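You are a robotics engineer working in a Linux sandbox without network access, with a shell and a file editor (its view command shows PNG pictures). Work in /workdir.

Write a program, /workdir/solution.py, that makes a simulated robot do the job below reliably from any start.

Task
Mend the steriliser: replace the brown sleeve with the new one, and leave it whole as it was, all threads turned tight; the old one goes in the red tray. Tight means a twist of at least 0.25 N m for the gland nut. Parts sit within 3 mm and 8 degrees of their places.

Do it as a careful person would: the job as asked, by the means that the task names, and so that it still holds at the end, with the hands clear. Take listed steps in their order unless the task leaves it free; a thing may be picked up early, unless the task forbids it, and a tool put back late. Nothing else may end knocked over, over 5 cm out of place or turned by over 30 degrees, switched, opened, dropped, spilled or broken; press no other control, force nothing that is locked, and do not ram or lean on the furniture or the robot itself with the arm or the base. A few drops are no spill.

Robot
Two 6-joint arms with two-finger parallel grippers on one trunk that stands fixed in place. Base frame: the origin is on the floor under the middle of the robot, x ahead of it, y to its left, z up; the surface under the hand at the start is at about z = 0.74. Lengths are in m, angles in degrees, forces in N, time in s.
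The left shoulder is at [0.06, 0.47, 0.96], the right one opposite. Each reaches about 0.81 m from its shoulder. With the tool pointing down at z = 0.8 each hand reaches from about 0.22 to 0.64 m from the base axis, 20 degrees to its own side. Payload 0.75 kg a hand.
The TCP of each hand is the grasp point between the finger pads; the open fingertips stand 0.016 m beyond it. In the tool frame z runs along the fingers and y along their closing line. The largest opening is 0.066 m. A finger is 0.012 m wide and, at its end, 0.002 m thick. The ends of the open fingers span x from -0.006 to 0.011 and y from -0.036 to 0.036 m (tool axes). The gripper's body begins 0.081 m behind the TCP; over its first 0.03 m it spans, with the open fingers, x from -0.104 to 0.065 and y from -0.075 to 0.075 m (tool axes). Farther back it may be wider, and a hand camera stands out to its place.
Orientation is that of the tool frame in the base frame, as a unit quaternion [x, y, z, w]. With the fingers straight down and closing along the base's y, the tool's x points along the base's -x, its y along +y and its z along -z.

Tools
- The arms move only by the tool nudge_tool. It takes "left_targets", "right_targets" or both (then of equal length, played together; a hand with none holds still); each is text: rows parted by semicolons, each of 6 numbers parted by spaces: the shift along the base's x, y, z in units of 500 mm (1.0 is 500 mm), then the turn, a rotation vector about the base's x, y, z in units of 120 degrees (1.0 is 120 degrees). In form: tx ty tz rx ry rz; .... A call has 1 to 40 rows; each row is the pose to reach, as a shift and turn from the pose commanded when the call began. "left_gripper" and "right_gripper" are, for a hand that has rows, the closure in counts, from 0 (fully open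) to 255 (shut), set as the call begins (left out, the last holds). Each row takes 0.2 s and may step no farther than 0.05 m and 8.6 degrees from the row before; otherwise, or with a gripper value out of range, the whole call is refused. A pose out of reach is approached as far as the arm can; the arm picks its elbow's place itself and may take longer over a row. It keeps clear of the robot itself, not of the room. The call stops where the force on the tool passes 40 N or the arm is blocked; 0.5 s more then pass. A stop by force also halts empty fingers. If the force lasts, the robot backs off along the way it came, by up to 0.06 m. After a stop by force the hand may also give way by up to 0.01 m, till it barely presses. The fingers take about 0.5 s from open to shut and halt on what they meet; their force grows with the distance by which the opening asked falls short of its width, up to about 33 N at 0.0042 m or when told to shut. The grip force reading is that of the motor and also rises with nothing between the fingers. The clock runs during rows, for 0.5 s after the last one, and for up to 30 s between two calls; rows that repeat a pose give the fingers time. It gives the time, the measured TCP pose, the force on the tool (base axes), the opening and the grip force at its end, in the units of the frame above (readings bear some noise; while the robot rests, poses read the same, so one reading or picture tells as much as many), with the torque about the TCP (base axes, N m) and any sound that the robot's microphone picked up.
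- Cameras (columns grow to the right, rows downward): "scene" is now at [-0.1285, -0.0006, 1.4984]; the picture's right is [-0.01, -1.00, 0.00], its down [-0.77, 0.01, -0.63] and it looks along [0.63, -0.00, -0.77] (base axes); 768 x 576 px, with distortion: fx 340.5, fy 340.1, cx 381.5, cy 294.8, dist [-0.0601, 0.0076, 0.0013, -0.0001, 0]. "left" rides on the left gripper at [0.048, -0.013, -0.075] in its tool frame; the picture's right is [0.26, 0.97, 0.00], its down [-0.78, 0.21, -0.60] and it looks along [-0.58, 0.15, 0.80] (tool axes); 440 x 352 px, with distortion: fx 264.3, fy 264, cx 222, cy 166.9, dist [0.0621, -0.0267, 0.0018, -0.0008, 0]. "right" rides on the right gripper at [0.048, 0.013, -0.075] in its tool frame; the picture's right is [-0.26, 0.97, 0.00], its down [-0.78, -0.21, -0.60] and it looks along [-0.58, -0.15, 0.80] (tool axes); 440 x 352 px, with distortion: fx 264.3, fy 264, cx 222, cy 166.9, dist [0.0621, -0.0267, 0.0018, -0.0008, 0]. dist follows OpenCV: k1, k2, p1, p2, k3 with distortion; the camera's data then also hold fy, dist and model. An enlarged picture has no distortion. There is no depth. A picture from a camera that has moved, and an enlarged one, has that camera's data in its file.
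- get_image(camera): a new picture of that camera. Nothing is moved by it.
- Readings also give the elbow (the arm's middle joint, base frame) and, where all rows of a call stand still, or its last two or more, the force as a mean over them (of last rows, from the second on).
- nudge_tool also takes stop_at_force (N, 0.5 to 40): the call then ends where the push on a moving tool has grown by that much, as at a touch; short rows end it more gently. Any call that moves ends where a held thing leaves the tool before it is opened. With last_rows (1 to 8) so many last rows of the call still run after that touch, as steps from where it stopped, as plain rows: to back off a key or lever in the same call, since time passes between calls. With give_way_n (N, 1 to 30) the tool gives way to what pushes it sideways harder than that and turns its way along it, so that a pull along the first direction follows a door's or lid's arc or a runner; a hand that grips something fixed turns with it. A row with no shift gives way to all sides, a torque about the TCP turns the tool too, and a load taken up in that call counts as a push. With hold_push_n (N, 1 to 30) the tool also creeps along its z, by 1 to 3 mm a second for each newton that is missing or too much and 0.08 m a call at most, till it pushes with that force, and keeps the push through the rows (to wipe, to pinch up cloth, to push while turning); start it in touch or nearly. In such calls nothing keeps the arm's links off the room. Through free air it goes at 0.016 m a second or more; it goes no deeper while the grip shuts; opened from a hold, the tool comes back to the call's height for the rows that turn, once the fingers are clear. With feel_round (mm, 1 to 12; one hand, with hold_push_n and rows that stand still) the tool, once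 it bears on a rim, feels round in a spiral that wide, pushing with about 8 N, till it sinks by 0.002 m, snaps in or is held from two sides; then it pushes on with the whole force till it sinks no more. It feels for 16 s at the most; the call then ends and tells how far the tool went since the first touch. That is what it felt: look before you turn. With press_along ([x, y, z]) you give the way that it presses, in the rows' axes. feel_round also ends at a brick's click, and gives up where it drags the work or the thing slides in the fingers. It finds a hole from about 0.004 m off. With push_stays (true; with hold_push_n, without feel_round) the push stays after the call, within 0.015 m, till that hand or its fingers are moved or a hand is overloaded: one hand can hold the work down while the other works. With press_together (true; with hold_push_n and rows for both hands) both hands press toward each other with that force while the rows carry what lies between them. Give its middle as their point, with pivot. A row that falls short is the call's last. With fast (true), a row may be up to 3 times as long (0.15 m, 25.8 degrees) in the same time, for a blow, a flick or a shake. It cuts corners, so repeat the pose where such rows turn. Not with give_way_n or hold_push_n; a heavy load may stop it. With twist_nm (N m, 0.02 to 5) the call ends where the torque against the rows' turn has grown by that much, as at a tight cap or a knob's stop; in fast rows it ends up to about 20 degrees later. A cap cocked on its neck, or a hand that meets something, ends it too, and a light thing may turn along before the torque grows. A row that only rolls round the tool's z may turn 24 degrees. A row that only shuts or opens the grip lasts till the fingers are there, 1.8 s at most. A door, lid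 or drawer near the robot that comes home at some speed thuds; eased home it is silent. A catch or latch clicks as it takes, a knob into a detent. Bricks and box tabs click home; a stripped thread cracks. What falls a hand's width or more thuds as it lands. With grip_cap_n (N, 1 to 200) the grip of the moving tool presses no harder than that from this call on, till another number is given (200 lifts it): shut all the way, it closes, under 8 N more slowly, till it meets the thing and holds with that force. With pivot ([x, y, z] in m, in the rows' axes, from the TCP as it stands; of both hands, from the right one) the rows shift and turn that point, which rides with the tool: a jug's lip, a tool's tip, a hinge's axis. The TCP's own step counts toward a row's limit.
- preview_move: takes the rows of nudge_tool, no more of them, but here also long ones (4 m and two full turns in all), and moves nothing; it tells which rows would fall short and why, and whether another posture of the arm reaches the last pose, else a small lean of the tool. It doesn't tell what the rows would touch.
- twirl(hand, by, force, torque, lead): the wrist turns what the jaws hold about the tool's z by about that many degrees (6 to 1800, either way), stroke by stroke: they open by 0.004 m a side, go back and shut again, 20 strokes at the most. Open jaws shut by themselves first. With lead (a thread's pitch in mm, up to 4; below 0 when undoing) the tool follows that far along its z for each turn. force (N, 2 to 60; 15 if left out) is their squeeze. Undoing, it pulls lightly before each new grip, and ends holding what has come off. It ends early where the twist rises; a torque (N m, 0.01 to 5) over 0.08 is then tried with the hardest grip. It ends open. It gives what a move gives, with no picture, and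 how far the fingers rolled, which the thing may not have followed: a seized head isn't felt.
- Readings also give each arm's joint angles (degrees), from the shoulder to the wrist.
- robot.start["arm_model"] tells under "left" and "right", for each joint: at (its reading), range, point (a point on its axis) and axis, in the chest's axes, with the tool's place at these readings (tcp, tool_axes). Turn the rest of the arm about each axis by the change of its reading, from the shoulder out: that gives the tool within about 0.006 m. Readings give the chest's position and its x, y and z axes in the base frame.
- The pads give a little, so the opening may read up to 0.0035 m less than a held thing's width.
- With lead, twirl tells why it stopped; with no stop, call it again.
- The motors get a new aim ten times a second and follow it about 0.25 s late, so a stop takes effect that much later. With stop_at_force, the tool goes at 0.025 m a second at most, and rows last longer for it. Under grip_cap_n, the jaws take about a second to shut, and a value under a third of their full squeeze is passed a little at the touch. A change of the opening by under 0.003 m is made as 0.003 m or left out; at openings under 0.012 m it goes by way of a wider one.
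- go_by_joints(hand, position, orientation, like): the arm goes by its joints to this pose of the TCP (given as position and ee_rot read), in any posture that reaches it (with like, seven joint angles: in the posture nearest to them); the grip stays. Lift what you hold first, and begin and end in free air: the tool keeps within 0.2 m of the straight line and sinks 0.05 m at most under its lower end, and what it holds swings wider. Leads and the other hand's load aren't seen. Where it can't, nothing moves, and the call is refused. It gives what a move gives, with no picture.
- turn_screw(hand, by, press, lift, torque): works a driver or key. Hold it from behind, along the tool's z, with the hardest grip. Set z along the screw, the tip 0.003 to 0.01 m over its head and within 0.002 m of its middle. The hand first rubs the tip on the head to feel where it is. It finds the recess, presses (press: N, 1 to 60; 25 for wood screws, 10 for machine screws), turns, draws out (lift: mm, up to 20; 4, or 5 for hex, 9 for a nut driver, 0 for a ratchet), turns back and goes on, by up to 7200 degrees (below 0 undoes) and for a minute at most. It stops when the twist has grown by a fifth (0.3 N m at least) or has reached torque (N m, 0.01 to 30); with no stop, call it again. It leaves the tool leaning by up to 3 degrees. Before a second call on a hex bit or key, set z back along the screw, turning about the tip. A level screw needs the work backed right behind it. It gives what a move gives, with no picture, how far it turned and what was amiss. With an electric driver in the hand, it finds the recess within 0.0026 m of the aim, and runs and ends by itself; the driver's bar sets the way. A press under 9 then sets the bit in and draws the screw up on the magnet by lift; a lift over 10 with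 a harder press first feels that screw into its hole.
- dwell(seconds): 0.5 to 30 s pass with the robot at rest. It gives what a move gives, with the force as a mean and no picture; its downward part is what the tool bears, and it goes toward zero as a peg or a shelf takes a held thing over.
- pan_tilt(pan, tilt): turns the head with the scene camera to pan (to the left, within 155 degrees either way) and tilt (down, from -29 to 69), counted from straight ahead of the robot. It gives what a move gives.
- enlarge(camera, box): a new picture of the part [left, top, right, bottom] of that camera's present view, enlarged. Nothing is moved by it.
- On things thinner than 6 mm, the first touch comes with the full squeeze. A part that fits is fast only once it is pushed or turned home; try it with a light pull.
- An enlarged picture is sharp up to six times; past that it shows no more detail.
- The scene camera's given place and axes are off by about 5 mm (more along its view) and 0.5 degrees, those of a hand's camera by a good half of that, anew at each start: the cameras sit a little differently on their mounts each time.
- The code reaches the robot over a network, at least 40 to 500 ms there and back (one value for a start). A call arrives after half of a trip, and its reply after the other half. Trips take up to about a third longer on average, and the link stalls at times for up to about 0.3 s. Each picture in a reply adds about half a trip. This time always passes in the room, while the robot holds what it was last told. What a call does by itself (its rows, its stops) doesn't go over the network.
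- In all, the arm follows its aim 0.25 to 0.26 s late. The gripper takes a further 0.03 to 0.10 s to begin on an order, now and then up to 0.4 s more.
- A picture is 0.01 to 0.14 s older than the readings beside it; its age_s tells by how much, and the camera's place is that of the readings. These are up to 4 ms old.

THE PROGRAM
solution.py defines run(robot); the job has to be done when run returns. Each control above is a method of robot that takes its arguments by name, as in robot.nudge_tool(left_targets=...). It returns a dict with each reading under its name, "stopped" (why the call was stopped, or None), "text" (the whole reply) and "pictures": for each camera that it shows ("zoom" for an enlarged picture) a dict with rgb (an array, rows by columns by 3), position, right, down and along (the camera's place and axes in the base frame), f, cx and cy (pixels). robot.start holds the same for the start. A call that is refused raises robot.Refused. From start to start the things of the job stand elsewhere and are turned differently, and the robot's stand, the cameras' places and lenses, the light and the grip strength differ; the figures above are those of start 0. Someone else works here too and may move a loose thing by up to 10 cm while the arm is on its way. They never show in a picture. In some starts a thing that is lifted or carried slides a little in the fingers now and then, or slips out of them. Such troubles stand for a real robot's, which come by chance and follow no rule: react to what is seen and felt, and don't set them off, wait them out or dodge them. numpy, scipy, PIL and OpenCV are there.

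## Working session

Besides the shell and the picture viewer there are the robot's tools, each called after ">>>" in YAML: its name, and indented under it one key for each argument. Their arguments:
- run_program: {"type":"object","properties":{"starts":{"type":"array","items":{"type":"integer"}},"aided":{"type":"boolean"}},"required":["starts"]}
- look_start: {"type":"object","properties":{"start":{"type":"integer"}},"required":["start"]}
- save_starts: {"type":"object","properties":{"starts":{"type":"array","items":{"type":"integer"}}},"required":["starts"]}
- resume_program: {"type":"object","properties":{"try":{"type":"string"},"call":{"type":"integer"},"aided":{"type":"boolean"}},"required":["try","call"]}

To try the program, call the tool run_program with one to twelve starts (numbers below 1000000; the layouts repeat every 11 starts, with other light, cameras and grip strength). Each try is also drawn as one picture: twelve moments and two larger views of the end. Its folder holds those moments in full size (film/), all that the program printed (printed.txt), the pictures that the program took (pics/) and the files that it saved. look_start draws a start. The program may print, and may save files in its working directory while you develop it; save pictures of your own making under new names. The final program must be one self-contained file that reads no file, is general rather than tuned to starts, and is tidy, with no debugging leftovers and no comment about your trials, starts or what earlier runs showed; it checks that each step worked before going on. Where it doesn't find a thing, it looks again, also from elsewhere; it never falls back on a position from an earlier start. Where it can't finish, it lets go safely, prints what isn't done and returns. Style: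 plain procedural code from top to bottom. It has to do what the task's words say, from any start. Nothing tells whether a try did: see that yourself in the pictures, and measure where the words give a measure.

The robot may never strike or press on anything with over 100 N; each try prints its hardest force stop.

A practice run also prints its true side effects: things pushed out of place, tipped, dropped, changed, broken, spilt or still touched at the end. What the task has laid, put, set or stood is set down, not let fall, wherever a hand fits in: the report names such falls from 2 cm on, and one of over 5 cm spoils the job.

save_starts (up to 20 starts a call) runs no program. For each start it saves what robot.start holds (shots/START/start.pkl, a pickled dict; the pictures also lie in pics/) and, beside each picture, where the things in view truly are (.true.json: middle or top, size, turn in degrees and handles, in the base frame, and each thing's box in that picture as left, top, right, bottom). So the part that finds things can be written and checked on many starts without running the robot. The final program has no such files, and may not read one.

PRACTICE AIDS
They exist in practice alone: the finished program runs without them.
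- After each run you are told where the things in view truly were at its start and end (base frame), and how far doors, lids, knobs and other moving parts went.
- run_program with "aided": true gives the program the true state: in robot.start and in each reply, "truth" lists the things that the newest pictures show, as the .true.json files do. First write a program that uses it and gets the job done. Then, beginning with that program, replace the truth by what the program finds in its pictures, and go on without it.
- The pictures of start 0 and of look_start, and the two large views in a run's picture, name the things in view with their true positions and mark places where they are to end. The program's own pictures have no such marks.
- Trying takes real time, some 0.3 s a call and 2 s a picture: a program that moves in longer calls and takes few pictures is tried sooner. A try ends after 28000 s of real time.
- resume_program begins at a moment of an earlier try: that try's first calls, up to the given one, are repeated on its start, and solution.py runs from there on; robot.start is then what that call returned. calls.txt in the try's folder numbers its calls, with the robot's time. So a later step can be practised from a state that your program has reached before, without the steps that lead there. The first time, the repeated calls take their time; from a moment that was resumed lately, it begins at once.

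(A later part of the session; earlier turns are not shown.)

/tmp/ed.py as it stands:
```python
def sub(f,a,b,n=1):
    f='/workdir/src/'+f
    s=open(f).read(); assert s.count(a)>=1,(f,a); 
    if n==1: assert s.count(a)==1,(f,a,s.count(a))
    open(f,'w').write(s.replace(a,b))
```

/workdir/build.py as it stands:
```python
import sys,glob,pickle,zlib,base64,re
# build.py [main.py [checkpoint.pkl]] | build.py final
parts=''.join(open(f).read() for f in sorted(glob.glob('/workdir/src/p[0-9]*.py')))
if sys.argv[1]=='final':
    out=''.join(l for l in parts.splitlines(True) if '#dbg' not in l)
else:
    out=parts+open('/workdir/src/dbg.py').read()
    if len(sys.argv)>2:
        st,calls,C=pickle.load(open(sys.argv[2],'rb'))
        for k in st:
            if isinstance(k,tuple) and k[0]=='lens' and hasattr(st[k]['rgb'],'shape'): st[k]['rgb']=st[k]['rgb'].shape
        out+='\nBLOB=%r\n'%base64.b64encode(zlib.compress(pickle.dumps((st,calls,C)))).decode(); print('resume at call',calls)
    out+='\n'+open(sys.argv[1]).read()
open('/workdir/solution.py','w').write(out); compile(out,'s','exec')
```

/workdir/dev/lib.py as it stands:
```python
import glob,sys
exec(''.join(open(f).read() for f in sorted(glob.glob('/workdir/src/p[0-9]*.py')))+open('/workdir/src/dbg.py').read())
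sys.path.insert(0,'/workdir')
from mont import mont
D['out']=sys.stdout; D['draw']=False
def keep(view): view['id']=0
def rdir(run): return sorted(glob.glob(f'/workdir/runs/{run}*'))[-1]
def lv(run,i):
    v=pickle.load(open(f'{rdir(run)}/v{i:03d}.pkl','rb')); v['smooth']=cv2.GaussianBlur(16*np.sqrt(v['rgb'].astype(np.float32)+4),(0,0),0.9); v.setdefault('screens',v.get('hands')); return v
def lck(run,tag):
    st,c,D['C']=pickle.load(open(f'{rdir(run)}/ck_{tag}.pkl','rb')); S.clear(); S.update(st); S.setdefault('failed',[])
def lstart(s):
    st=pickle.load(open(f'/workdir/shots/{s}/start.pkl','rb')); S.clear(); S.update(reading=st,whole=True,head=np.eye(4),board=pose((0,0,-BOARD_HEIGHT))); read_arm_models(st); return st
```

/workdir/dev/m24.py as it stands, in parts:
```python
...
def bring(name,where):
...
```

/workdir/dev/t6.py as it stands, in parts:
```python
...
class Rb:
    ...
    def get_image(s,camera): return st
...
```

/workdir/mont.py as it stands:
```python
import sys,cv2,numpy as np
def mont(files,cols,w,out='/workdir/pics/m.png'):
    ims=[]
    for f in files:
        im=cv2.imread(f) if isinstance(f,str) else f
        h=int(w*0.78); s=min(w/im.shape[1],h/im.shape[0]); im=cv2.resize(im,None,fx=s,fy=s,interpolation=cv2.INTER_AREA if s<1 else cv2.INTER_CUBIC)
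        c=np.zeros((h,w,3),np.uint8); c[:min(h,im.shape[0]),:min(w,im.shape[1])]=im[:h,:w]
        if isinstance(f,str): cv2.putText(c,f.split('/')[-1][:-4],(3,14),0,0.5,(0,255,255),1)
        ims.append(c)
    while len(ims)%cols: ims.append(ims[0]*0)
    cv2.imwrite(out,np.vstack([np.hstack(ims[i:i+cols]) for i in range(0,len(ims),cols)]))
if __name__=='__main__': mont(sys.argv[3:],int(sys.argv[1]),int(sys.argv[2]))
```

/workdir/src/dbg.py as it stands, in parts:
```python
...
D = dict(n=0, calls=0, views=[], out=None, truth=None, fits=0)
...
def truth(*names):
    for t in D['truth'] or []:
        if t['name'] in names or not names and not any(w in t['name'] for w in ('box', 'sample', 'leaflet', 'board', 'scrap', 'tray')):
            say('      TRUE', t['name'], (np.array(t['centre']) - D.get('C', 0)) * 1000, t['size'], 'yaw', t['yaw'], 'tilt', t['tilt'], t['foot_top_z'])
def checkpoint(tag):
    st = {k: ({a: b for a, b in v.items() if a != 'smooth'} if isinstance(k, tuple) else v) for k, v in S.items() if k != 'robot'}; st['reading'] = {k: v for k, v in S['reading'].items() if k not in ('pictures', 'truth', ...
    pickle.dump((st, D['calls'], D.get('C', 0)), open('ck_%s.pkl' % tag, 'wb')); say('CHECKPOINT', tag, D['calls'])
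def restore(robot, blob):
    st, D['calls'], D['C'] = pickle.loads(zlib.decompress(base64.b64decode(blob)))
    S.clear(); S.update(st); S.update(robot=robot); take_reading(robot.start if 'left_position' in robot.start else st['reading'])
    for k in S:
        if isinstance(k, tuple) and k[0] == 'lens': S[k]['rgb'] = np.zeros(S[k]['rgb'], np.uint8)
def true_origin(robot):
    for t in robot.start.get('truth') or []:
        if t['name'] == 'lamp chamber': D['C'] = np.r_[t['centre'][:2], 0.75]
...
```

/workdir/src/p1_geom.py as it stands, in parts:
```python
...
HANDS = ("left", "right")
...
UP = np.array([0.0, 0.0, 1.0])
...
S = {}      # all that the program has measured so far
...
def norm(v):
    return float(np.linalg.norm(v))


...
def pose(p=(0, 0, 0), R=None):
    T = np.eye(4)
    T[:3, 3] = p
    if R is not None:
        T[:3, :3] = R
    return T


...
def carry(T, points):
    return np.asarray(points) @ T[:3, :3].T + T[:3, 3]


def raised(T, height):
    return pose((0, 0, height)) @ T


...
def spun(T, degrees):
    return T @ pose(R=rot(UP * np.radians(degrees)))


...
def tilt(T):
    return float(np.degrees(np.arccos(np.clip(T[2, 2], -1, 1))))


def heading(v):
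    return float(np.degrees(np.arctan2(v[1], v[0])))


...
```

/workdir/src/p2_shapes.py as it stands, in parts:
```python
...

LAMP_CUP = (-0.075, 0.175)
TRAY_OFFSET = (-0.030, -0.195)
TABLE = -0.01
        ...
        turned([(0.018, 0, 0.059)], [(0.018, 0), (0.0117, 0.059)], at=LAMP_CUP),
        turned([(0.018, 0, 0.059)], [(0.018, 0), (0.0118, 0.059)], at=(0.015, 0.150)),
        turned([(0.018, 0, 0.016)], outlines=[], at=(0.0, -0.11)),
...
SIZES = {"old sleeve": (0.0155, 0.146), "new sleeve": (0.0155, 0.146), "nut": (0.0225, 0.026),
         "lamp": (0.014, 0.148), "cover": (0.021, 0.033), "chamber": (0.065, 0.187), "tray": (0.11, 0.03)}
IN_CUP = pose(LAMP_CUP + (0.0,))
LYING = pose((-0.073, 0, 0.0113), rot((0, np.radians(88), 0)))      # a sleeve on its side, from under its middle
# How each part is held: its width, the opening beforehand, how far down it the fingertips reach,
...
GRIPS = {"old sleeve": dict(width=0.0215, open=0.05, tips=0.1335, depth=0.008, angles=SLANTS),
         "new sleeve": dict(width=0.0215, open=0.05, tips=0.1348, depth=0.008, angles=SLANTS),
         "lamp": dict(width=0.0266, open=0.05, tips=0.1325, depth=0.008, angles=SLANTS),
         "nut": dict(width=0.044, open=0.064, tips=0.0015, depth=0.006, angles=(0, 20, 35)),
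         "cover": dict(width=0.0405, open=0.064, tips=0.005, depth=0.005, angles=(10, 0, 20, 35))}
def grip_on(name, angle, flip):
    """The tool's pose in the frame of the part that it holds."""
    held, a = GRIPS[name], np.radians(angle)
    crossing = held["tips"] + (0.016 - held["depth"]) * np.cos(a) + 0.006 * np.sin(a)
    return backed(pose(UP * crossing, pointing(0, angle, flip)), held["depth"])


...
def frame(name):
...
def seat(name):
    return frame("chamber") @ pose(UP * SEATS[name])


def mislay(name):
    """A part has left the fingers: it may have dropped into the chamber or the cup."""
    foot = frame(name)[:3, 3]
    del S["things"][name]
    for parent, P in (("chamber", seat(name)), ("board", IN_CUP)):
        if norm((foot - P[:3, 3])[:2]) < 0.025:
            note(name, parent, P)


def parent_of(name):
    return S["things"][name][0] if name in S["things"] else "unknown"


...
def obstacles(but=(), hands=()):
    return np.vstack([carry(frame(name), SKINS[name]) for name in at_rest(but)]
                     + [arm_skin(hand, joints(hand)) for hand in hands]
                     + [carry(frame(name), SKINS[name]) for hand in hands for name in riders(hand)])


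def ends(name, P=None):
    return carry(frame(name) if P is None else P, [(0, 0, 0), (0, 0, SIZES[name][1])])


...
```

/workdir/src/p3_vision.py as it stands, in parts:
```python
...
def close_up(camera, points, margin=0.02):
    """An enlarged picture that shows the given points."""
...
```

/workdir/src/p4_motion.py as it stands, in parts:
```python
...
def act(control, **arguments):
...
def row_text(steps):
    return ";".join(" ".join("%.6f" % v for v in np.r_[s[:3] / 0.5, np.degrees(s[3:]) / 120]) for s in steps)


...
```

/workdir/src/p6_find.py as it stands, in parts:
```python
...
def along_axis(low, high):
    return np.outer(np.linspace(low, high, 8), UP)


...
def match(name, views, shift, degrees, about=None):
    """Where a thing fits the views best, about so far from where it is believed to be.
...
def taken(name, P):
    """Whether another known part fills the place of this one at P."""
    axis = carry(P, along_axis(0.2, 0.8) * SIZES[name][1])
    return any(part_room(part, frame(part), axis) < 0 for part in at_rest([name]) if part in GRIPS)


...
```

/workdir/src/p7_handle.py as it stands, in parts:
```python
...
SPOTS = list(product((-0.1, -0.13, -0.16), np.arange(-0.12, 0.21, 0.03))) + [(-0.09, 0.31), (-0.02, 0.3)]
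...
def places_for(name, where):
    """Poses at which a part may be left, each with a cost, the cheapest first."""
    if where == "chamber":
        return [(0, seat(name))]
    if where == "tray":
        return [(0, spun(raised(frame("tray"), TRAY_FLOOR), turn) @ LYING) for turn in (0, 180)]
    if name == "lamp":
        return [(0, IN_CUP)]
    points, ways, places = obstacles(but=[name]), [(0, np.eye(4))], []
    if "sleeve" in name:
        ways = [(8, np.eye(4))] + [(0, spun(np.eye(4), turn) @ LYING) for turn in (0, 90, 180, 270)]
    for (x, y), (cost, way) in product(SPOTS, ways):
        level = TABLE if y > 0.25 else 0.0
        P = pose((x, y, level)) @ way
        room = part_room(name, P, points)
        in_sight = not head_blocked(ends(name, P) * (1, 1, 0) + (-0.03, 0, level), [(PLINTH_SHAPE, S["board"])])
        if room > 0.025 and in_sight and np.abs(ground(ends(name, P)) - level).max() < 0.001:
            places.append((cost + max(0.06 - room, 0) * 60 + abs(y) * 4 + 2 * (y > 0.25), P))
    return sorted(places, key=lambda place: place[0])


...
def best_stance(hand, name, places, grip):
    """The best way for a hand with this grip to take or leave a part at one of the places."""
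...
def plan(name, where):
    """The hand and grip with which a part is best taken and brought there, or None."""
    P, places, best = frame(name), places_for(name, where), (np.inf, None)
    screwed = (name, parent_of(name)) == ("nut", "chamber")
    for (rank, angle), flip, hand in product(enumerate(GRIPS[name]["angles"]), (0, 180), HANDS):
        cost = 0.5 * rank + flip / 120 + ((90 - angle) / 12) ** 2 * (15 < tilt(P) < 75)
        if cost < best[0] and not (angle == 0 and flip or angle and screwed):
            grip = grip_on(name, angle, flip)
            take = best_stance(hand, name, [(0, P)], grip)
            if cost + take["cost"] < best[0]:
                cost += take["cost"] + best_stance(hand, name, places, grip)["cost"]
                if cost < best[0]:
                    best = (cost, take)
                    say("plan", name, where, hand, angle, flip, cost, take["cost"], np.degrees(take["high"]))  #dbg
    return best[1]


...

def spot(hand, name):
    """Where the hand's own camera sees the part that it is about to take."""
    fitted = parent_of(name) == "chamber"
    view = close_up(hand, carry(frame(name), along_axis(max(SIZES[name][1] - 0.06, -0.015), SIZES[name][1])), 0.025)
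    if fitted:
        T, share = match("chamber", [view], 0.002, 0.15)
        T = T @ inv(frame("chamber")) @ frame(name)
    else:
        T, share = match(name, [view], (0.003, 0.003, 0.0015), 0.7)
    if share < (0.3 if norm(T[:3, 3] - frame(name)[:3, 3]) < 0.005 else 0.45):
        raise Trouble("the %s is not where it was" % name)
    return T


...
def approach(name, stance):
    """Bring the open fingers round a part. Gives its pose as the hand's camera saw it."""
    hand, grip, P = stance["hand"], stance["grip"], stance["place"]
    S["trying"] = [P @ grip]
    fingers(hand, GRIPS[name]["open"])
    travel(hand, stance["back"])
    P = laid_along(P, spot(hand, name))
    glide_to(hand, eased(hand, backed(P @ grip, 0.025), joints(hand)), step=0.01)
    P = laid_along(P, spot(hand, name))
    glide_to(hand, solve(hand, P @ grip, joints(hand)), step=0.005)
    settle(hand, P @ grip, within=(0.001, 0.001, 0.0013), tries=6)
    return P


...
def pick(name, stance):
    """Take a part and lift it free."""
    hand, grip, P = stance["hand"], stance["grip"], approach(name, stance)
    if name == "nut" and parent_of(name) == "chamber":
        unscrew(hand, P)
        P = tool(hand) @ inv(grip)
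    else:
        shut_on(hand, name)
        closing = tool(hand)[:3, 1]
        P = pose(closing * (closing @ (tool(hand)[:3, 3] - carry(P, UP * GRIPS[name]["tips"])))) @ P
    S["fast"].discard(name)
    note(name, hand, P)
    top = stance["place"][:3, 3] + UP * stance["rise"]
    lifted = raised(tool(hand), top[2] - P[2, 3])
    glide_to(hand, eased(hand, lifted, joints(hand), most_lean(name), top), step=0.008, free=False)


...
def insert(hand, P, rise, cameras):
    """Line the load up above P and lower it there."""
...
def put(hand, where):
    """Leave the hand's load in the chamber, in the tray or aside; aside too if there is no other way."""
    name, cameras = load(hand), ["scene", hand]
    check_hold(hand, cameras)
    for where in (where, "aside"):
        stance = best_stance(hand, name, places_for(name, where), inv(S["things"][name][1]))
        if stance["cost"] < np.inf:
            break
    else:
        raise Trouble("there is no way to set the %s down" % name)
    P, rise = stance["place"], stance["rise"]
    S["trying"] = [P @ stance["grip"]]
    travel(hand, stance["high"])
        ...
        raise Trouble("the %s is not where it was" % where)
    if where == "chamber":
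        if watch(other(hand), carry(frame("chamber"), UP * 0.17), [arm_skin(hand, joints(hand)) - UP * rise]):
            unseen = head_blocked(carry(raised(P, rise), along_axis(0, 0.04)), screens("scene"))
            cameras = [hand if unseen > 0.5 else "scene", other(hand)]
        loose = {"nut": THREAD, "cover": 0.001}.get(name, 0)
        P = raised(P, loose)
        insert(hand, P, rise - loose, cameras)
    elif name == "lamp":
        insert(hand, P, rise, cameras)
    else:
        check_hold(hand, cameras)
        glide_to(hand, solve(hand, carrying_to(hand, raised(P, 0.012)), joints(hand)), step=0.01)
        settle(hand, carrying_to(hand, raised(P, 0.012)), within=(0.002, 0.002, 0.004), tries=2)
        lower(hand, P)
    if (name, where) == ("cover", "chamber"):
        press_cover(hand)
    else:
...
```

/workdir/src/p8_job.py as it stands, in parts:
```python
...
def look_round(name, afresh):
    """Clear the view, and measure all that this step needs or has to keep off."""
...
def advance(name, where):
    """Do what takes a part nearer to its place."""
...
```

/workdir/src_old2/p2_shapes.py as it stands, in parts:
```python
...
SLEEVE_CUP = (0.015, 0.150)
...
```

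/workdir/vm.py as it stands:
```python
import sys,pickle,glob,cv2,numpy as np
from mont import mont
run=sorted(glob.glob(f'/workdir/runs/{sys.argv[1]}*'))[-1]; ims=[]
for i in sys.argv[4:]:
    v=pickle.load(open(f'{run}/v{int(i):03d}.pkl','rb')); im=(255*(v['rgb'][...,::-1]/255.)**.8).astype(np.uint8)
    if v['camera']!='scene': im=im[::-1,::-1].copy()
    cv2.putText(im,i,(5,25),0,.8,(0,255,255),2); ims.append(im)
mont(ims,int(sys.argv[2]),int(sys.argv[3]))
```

View /workdir/runs/034_start57/film.png

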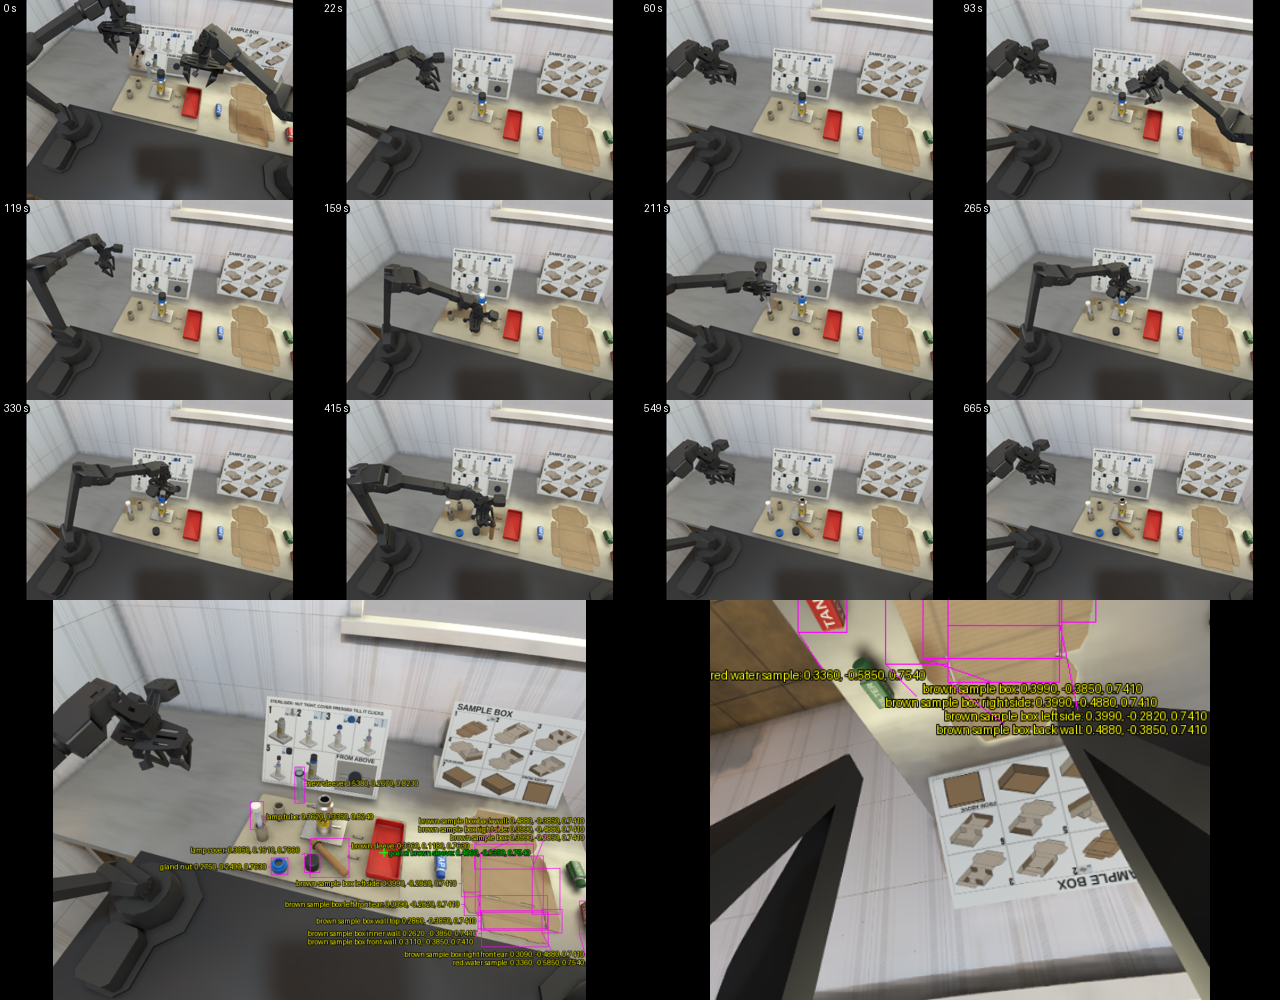

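```bash
cd /workdir && cat > dev/t24.py <<'E'
exec(open('/workdir/dev/lib.py').read())
import glob,os,time
def say(*a): pass
for s in (56,57,61,65):
    run='034_start%d'%s
    tag=sorted((os.path.basename(f)[3:-4] for f in glob.glob(rdir(run)+'/ck_oldsleeve_tray*.pkl')),key=lambda t:int(t.split('_')[-1]))[0]
    lck(run,tag); name='old sleeve'
    pl=places_for(name,'aside')
    print(s,len(pl),[(round(c,1),*(carry(P,UP*.073)[:2]*1000).round(),round(heading(P[:3,2]))) for c,P in pl if tilt(P)>45][:12])
    for hand in HANDS:
        print('  ',hand,[(a,f,round(best_stance(hand,name,[p for p in pl if tilt(p[1])>45],grip_on(name,a,f))['cost'],1),round(best_stance(hand,name,[(0,frame(name))],grip_on(name,a,f))['cost'],1)) for a in (40,60,75,90) for f in (0,180)])
E
python3 dev/t24.py 2>&1 | sed 's/np.float64//g'
```

```text
56 3 []
   left [(40, 0, inf, (1.6)), (40, 180, inf, (1.4)), (60, 0, inf, (3.1)), (60, 180, inf, (2.4)), (75, 0, inf, (5.6)), (75, 180, inf, (4.5)), (90, 0, inf, (6.6)), (90, 180, inf, (7.7))]
   right [(40, 0, inf, (1.0)), (40, 180, inf, (5.8)), (60, 0, inf, (2.0)), (60, 180, inf, (2.1)), (75, 0, inf, (3.6)), (75, 180, inf, (2.7)), (90, 0, inf, (5.2)), (90, 180, inf, (3.6))]
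57 13 [(3.2, (-20.0), (300.0), 0), (3.2, (-20.0), (300.0), 180), (3.2, (-90.0), (310.0), 0), (3.2, (-90.0), (310.0), 180)]
   left [(40, 0, inf, (1.4)), (40, 180, inf, (1.4)), (60, 0, (8.7), (2.7)), (60, 180, (10.1), (2.2)), (75, 0, (4.5), (5.8)), (75, 180, (7.2), (4.7)), (90, 0, (3.2), (6.5)), (90, 180, (3.3), (5.2))]
   right [(40, 0, inf, inf), (40, 180, inf, inf), (60, 0, inf, (3.3)), (60, 180, inf, (4.1)), (75, 0, inf, (3.0)), (75, 180, inf, (2.5)), (90, 0, inf, (4.8)), (90, 180, inf, (3.5))]
61 15 [(3.2, (-20.0), (300.0), 0), (3.2, (-20.0), (300.0), 180), (3.2, (-90.0), (310.0), 0), (3.2, (-90.0), (310.0), 180)]
   left [(40, 0, inf, (1.2)), (40, 180, inf, (1.9)), (60, 0, (8.8), (3.4)), (60, 180, (10.3), (2.9)), (75, 0, (4.5), (5.5)), (75, 180, (6.6), (5.0)), (90, 0, (3.2), (6.5)), (90, 180, (3.2), (5.5))]
   right [(40, 0, inf, inf), (40, 180, inf, inf), (60, 0, inf, (2.6)), (60, 180, inf, (3.3)), (75, 0, inf, (2.9)), (75, 180, inf, (2.7)), (90, 0, inf, (4.2)), (90, 180, inf, (3.3))]
65 10 [(3.2, (-20.0), (300.0), 0), (3.2, (-20.0), (300.0), 180), (3.2, (-90.0), (310.0), 0), (3.2, (-90.0), (310.0), 180)]
   left [(40, 0, inf, (1.2)), (40, 180, inf, (2.1)), (60, 0, (8.7), (2.8)), (60, 180, (8.0), (2.4)), (75, 0, (4.5), (5.5)), (75, 180, (9.8), (4.5)), (90, 0, (3.2), (6.5)), (90, 180, (3.3), inf)]
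   right [(40, 0, inf, (0.8)), (40, 180, inf, (2.9)), (60, 0, inf, (2.1)), (60, 180, inf, (2.0)), (75, 0, inf, (3.4)), (75, 180, inf, (2.5)), (90, 0, inf, (5.1)), (90, 180, inf, (3.3))]
```

```bash
cd /workdir && for s in 56 57; do echo == $s; sed -n '/CHECKPOINT laid_old/,$p' runs/034_start$s/out.txt | head -8 | cut -c1-200; grep -n thud runs/034_start$s/out.txt | head -3 | cut -c1-200; done; python3 vm.py 034_start57 3 520 227 228 238
```

```text
== 56
CHECKPOINT laid_old 216
travel right 1 0.0196 19
  #217 t416 nudge_ r  p [-125.3 -551.9  366.3] F [0.4, 0.1, 1.9] Tz -0.01 o 0.0499 0.1
match chamber [(218, 552, 0.75)] 0.75 moved [-0.1  -0.08 -0.01 -0.    0.    0.01] 
match tray [(219, 188, 0.99)] 0.99 moved [-0.01  0.    0.   -0.    0.   -0.01] 
match old sleeve [(220, 260, 0.11)] 0.11 moved [ 1.1   2.83  0.06 -0.03 -0.   -0.  ] ERR [ 31.1 -69.1  59.1] tilt 0.0/88
confirm old sleeve 0.1084 0.0057
cand old sleeve [1.88 1.88 1.63 1.62 1.61 1.39 1.39 1.38 1.32 1.3  1.29 1.26] [[-161.55  115.73   90.01  127.58]
== 57
CHECKPOINT laid_old 234
travel left 1 0.0274 14
  #235 t431 nudge_ l  p [-172.7  287.1  356.4] F [1.8, -0.9, 1.5] Tz 0.0 o 0.0504 0.1
match chamber [(236, 637, 0.72)] 0.72 moved [-0.38 -0.32 -0.03  0.    0.   -0.1 ] 
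match tray [(237, 196, 0.7)] 0.7 moved [ 0.   -0.16 -0.03  0.    0.    0.09] 
match old sleeve [(238, 281, 0.09)] 0.09 moved [-5.93 -3.   -0.27 -0.01 -0.02  0.  ] ERR [-66.  -51.   59.7] tilt 0.0/88
confirm old sleeve 0.0896 0.0705
cand old sleeve [1.83 1.74 1.71 1.53 1.53 1.44 1.38 1.37 1.32 1.31 1.3  1.27] [[ -77.72    1.     84.38   56.94]
```

View /workdir/pics/m.png

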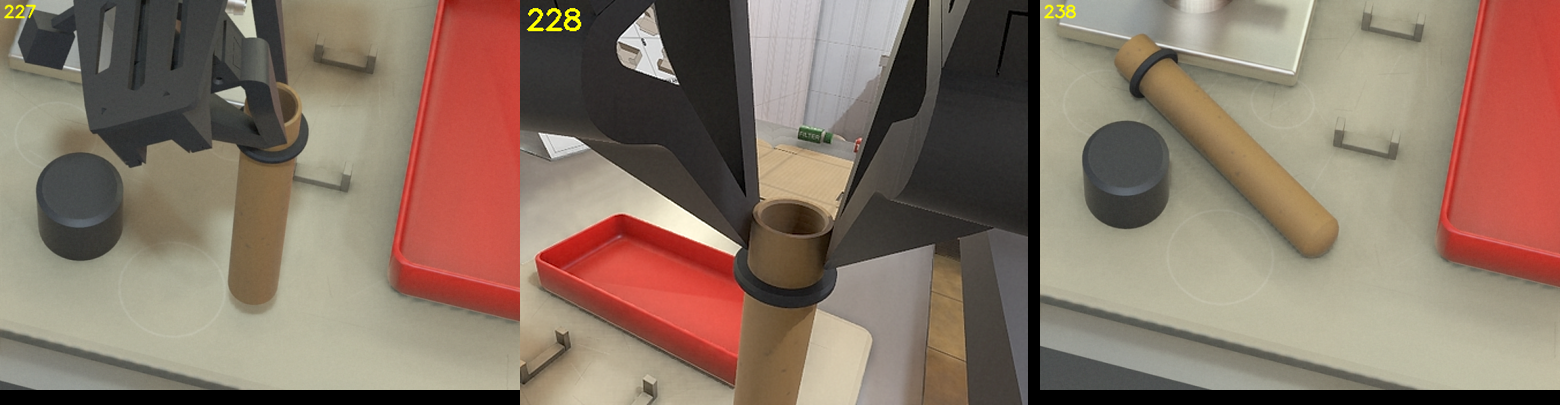

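```bash
cd /workdir && cat > /tmp/e2.py <<'E'
exec(open('/tmp/ed.py').read())
sub('p2_shapes.py','''LAMP_CUP = (-0.075, 0.175)
''','''LAMP_CUP, SLEEVE_CUP = (-0.075, 0.175), (0.015, 0.150)
''')
sub('p2_shapes.py','at=(0.015, 0.150)),','at=SLEEVE_CUP),')
sub('p2_shapes.py','''IN_CUP = pose(LAMP_CUP + (0.0,))
''','''CUPS = {"lamp": pose(LAMP_CUP + (0,)), "old sleeve": pose(SLEEVE_CUP + (0,)), "new sleeve": pose(SLEEVE_CUP + (0,))}
''')
sub('p2_shapes.py','''    """A part has left the fingers: it may have dropped into the chamber or the cup."""''','''    """A part has left the fingers: it may have dropped into the chamber or its cup."""''')
sub('p2_shapes.py','''    for parent, P in (("chamber", seat(name)), ("board", IN_CUP)):
        if norm((foot - P[:3, 3])[:2]) < 0.025:
''','''    for parent, P in (("chamber", seat(name)), ("board", CUPS.get(name))):
        if P is not None and norm((foot - P[:3, 3])[:2]) < 0.025:
''')
sub('p7_handle.py','''    if name == "lamp":
        return [(0, IN_CUP)]
    points, ways, places = obstacles(but=[name]), [(0, np.eye(4))], []
    if "sleeve" in name:
        ways = [(8, np.eye(4))] + [(0, spun(np.eye(4), turn) @ LYING) for turn in (0, 90, 180, 270)]
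    for (x, y), (cost, way) in product(SPOTS, ways):
''','''    points, ways, places = obstacles(but=[name]), [(0, np.eye(4))], []
    if name in CUPS:
        places = [] if taken(name, CUPS[name]) else [(0, CUPS[name])]
        ways = [(5, spun(np.eye(4), turn) @ LYING) for turn in (0, 90, 180, 270) if name != "lamp"]
    for (x, y), (cost, way) in product(SPOTS, ways):
''')
sub('p7_handle.py','''    screwed = (name, parent_of(name)) == ("nut", "chamber")
    for (rank, angle), flip, hand in product(enumerate(GRIPS[name]["angles"]), (0, 180), HANDS):
        cost = 0.5 * rank + flip / 120 + ((90 - angle) / 12) ** 2 * (15 < tilt(P) < 75)
        if cost < best[0] and not (angle == 0 and flip or angle and screwed):
            grip = grip_on(name, angle, flip)
''','''    screwed = (name, parent_of(name)) == ("nut", "chamber")
    shifts = (0, 0.04, 0.08) if "sleeve" in name and tilt(P) > 75 else (0,)
    for shift, (rank, angle), flip, hand in product(shifts, enumerate(GRIPS[name]["angles"]), (0, 180), HANDS):
        cost = 100 * shift + 0.5 * rank + flip / 120 + ((90 - angle) / 12) ** 2 * (15 < tilt(P) < 75)
        if cost < best[0] and not (angle == 0 and flip or angle and screwed):
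            grip = raised(grip_on(name, angle, flip), -shift)
''')
sub('p7_handle.py','say("plan", name, where, hand, angle, flip,','say("plan", name, where, hand, angle, flip, shift,')
sub('p7_handle.py','''def spot(hand, name):
    """Where the hand's own camera sees the part that it is about to take."""
    fitted = parent_of(name) == "chamber"
    view = close_up(hand, carry(frame(name), along_axis(max(SIZES[name][1] - 0.06, -0.015), SIZES[name][1])), 0.025)
    if fitted:
''','''def spot(hand, name, grip):
    """Where the hand's own camera sees the part that it is about to take."""
    top = min(SIZES[name][1], grip[2, 3] + 0.012)
    view = close_up(hand, carry(frame(name), along_axis(max(top - 0.06, -0.015), top)), 0.025)
    if parent_of(name) == "chamber":
''')
sub('p7_handle.py','spot(hand, name))','spot(hand, name, grip))',2)
sub('p7_handle.py','carry(P, UP * GRIPS[name]["tips"])','carry(P, UP * grip[2, 3])')
sub('p7_handle.py','''    """Leave the hand's load in the chamber, in the tray or aside; aside too if there is no other way."""''','''    """Leave the hand's load in the chamber, in the tray or aside; elsewhere only if there is no other way."""''')
sub('p7_handle.py','for where in (where, "aside"):','for where in (where, "aside", "chamber"):')
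sub('p7_handle.py','''    elif name == "lamp":
        insert(''','''    elif name in CUPS and tilt(P) < 45:
        insert(''')
E
python3 /tmp/e2.py && grep -n "IN_CUP" src/*.py; cat > dev/t25.py <<'E'
exec(open('/workdir/dev/lib.py').read())
import glob,os,time
def say(*a): pass
for s in (56,57,61,65):
    run='034_start%d'%s
    tag=sorted((os.path.basename(f)[3:-4] for f in glob.glob(rdir(run)+'/ck_oldsleeve_tray*.pkl')),key=lambda t:int(t.split('_')[-1]))[0]
    lck(run,tag); name='old sleeve'; st=plan(name,'aside'); e=best_stance(st['hand'],name,places_for(name,'aside'),st['grip'])
    print(s,st['hand'],st['cost'],e['cost'],e['place'][:3,3],e['rise'])
    if s in (56,57):
        lck(run,'end'); t=time.time(); print(' lying',ends(name)*1000); 
        for where in ('tray','aside'):
            st=plan(name,where); print('  ',where,st and (st['hand'],st['cost'],st['grip'][:3,3],st['grip'][2,2]),time.time()-t)
E
python3 dev/t25.py
```

```text
56 left 0.9648447091740191 0.7617537325004682 [0.01 0.15 0.  ] 0.07499999999999998
 lying [[ -85.74   14.11   14.97]
 [-175.77  129.03   16.22]]
   tray None 0.27214717864990234
   aside None 0.5331888198852539
57 left 0.8704577233605528 0.8035135844749751 [0.01 0.15 0.  ] 0.07499999999999998
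 lying [[-140.71 -102.13   10.47]
 [ -59.24   18.95   14.83]]
   tray ('left', np.float64(5.714010621162618), array([-0.01,  0.  ,  0.06]), np.float64(-2.220446049250313e-16)) 0.3011345863342285
   aside ('left', np.float64(5.714010621162618), array([-0.01,  0.  ,  0.06]), np.float64(-2.220446049250313e-16)) 0.641657829284668
61 left 0.7854720579435536 0.6016239261062388 [0.01 0.15 0.  ] 0.07499999999999998
65 left 0.7530122868869907 0.6002560379943332 [0.01 0.15 0.  ] 0.07499999999999998
```

```bash
cd /workdir && sed -i 's/shifts = (0, 0.04, 0.08) if/shifts = (0, 0.04, 0.08, 0.11) if/' src/p7_handle.py && python3 dev/t25.py | sed -n 2,5p; cat > dev/m25.py <<'E'
def run(robot):
    restore(robot,BLOB); D['draw']=False
    bring('old sleeve','tray'); checkpoint('end')
E
python3 build.py dev/m25.py runs/034_start57/ck_laid_old.pkl
```

```text
 lying [[ -85.74   14.11   14.97]
 [-175.77  129.03   16.22]]
   tray None 0.3274080753326416
   aside None 0.6621739864349365
resume at call 234
```

>>> resume_program:
  try: "034_start57"
  call: 234
  aided: true

```text
start 57: the program ran to its end; ended at 516 s after 50 calls; force stops 0; side effects: none; picture: runs/035_start57/film.png
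truly, at the start (base frame, m): new sleeve middle [0.538, 0.267, 0.823], turned 131.0 degrees; gland nut middle [0.436, 0.16, 0.9], turned -90.0 degrees; lamp cover middle [0.436, 0.16, 0.921], turned -90.0 degrees; scrap top [0.406, -0.035, 0.754], turned -90.0 degrees; red tray middle [0.406, -0.035, 0.765], turned -90.0 degrees; lamp chamber middle [0.436, 0.16, 0.822], turned -90.0 degrees; blue water sample middle [0.396, -0.195, 0.754], turned -178.0 degrees; beige work board middle [0.391, 0.16, 0.775], turned -90.0 degrees; brown sample box left front ear middle [0.309, -0.282, 0.741], turned to -0.0 degrees (shut 90.0, open 0.0); brown sample box left side middle [0.399, -0.282, 0.741], turned to 0.0 degrees (shut 90.0, open 0.0)
truly, at the end (base frame, m): new sleeve middle [0.538, 0.267, 0.823], turned 131.0 degrees; lamp tube middle [0.362, 0.334, 0.824], turned -33.0 degrees; gland nut middle [0.276, 0.248, 0.763], turned -14.0 degrees; lamp cover middle [0.306, 0.16, 0.766], turned -129.0 degrees; brown sleeve middle [0.403, -0.027, 0.768], turned -93.0 degrees; scrap top [0.407, -0.036, 0.754], turned -90.0 degrees; brown sample box inner wall middle [0.262, -0.385, 0.741], turned to 0.0 degrees (shut 90.0, open 0.0); brown sample box wall top middle [0.286, -0.385, 0.741], turned to -0.0 degrees (shut 90.0, open 0.0); brown sample box front wall middle [0.311, -0.385, 0.741], turned to -0.0 degrees (shut 90.0, open 0.0); brown sample box right front ear middle [0.309, -0.488, 0.741], turned to -0.0 degrees (shut 90.0, open 0.0); red water sample middle [0.336, -0.585, 0.754], turned 174.0 degrees; brown sample box middle [0.399, -0.385, 0.741], turned -90.0 degrees; brown sample box right side middle [0.399, -0.488, 0.741], turned to 0.0 degrees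 (shut 90.0, open 0.0); brown sample box left front ear middle [0.309, -0.282, 0.741], turned to -0.0 degrees (shut 90.0, open 0.0); brown sample box left side middle [0.399, -0.282, 0.741], turned to 0.0 degrees (shut 90.0, open 0.0); brown sample box back wall middle [0.488, -0.385, 0.741], turned to -0.0 degrees (shut 90.0, open 0.0)
truly, parts that move: brown sample box left front ear turns from 90 (shut) to 0 (open) degrees: -0 at the start, -0 to -0 on the way, -0 at the end; brown sample box left side turns from 90 (shut) to 0 (open) degrees: 0 at the start, 0 to 0 on the way, 0 at the end; brown sample box left back ear turns from 90 (shut) to 0 (open) degrees: 0 at the start, 0 to 0 on the way, 0 at the end; brown sample box inner wall turns from 90 (shut) to 0 (open) degrees: 0 at the start, 0 to 0 on the way, 0 at the end; brown sample box right front ear turns from 90 (shut) to 0 (open) degrees: -0 at the start, -0 to -0 on the way, -0 at the end; brown sample box wall top turns from 90 (shut) to 0 (open) degrees: -0 at the start, -0 to -0 on the way, -0 at the end; brown sample box front wall turns from 90 (shut) to 0 (open) degrees: -0 at the start, -0 to -0 on the way, -0 at the end; brown sample box right side turns from 90 (shut) to 0 (open) degrees: 0 at the start, 0 to 0 on the way, 0 at the end
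```

```bash
cd /workdir && python3 - <<'E'
import glob,re,os
for r in sorted(glob.glob('runs/03[0-4]_*')):
    if not os.path.exists(r+'/out.txt'): continue
    L=open(r+'/out.txt').read().split('\n'); step=''
    for l in L:
        if l.startswith('====='): step=l[6:]
        m=re.match(r'match (nut|cover|lamp|old sleeve|new sleeve) \[(.*)\] ([\d.]+) moved \[(.*?)\]',l)
        if m and m.group(2).count('(')==2:
            x=[float(v) for v in m.group(4).split()]
            if float(m.group(3))>.45 and (abs(x[2])>3.5 or (x[3]**2+x[4]**2)**.5>3.5): print(r[5:],step,'|',m.group(1),m.group(3),x)
E
grep -c "" /dev/null; grep -h "Trying again" runs/03[23]_*/printed.txt | sort | uniq -c
```

```text
032_start44 nut aside | nut 0.63 [-0.39, 0.67, -2.72, -3.66, 0.1, -0.03]
032_start44 old sleeve tray | old sleeve 0.74 [-1.08, 2.4, 6.48, 0.01, 0.91, -0.56]
032_start44 nut chamber | nut 0.6 [2.07, -0.27, -3.67, -2.07, 1.49, -0.01]
032_start45  | new sleeve 0.72 [2.35, 0.39, -2.22, 3.02, 2.12, 3.34]
032_start45 new sleeve chamber | new sleeve 0.53 [19.84, 17.42, 3.45, 4.95, -5.99, 0.05]
032_start45 new sleeve chamber | new sleeve 0.65 [-20.63, -17.04, -4.22, -4.92, 6.47, -0.09]
032_start45 cover chamber | cover 0.64 [1.22, 1.93, -5.01, 2.7, 1.84, 0.0]
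032_start46  | new sleeve 0.7 [-9.14, -3.35, 9.01, 0.07, -0.19, 6.19]
032_start51  | new sleeve 0.78 [-10.01, -1.2, 9.8, 0.04, -0.28, 5.34]
032_start52 nut aside | nut 0.54 [2.47, 1.15, 4.44, -0.04, -0.93, -0.01]
033_start55 old sleeve tray | old sleeve 0.77 [-1.32, 3.34, 5.31, -0.0, 0.99, -0.6]
033_start55 new sleeve chamber | new sleeve 0.63 [0.44, 0.89, -4.82, 0.0, -1.4, -0.02]
033_start56  | new sleeve 0.57 [2.43, 0.28, -4.69, 3.08, -0.8, 0.76]
033_start56 old sleeve tray | old sleeve 0.72 [-0.69, 1.17, 4.39, 0.02, -0.03, -0.67]
033_start64 cover aside | cover 0.73 [1.45, 0.16, -0.94, -3.11, -3.98, 0.02]
033_start64 cover aside | cover 0.75 [2.29, 1.67, 0.11, 1.79, -6.43, 0.03]
033_start65 nut aside | nut 0.57 [-2.83, 3.81, -4.43, -1.79, -0.94, -0.0]
034_start56  | new sleeve 0.67 [3.68, -3.83, -5.25, -3.15, -6.16, -2.04]
034_start56 nut aside | nut 0.63 [-0.71, -1.63, 4.19, 1.34, -2.93, 0.01]
034_start56 old sleeve tray | old sleeve 0.75 [-1.4, -0.85, 2.35, 2.33, -2.67, 0.08]
034_start56 old sleeve tray | old sleeve 0.73 [-1.07, -0.16, 1.81, 2.92, -2.87, 0.46]
034_start56 old sleeve tray | old sleeve 0.74 [-1.5, -0.83, 1.2, -1.78, 3.49, 0.15]
034_start56 old sleeve tray | old sleeve 0.69 [-2.03, -1.71, 3.16, 2.68, -3.34, -0.41]
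034_start56 old sleeve tray | old sleeve 0.75 [-0.93, -0.54, 1.36, -1.91, 3.67, 0.29]
034_start56 old sleeve tray | old sleeve 0.71 [-1.61, -1.99, 3.3, -2.96, 3.38, -0.5]
0
      1 Trying again: the cover is not where it was
      1 Trying again: the fingers missed the new sleeve
      5 Trying again: the new sleeve cannot be reached
      2 Trying again: the new sleeve is not where it was
      1 Trying again: the nut cannot be reached
      3 Trying again: the nut is not where it was
     10 Trying again: the right hand met something
     16 Trying again: there is no way to bring the nut to its place
      8 Trying again: there is no way to bring the old sleeve to its place
```

```bash
cd /workdir && cat > dev/m26.py <<'E'
run_=run; bring_=bring; pick_=pick
LAY=[(0.421,0.11),(0.548,0.157),(0.538,0.267),(0.406,0.173),(0.412,0.214),(0.385,0.185),(0.528,0.211),(0.536,0.099),(0.453,0.202),(0.30,-0.035),(0.339,0.062)]
CASES={0:['A old sleeve','A new sleeve','S nut chamber','S cover chamber'],1:['A old sleeve','A new sleeve'],
       2:['S new sleeve chamber','S lamp chamber'],3:['S lamp aside','S old sleeve tray','S nut aside'],4:['S cover aside','S new sleeve chamber']}
def pick(name,stance):
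    pick_(name,stance); key='S %s %s'%(name,D['where'])
    if key in D['cases']:
        D['cases'].remove(key); h=stance['hand']; say('INJECT SLIP',key)
        for c in (0,255): act('nudge_tool',**{h+'_targets':row_text([np.zeros(6)]*4),h+'_gripper':c})
        truth()
def bring(name,where):
    checkpoint('%s_%s_%d'%(name.replace(' ',''),where,D['calls'])); say('=====',name,where); D['where']=where
    if 'A '+name in D['cases']:
        D['cases'].remove('A '+name); S['failed']=[]
        try:
            look_round(name,False); advance(name,'aside')
        except Trouble as t: say('TROUBLE forced',t)
        checkpoint('laid_%s'%name[:3])
    bring_(name,where)
def run(robot):
    true_origin(robot); D['draw']=False
    c=[t['centre'] for t in robot.get_image(camera='scene')['truth'] if t['name']=='new sleeve']; D['calls']+=1
    k=int(np.argmin([norm(np.array(c[0][:2])-p) for p in LAY])) if c else 1
    D['cases']=list(CASES.get(k,[])); print('layout',k,D['cases'])
    run_(robot); checkpoint('end')
E
python3 build.py dev/m26.py
```

```text
(no output)
```

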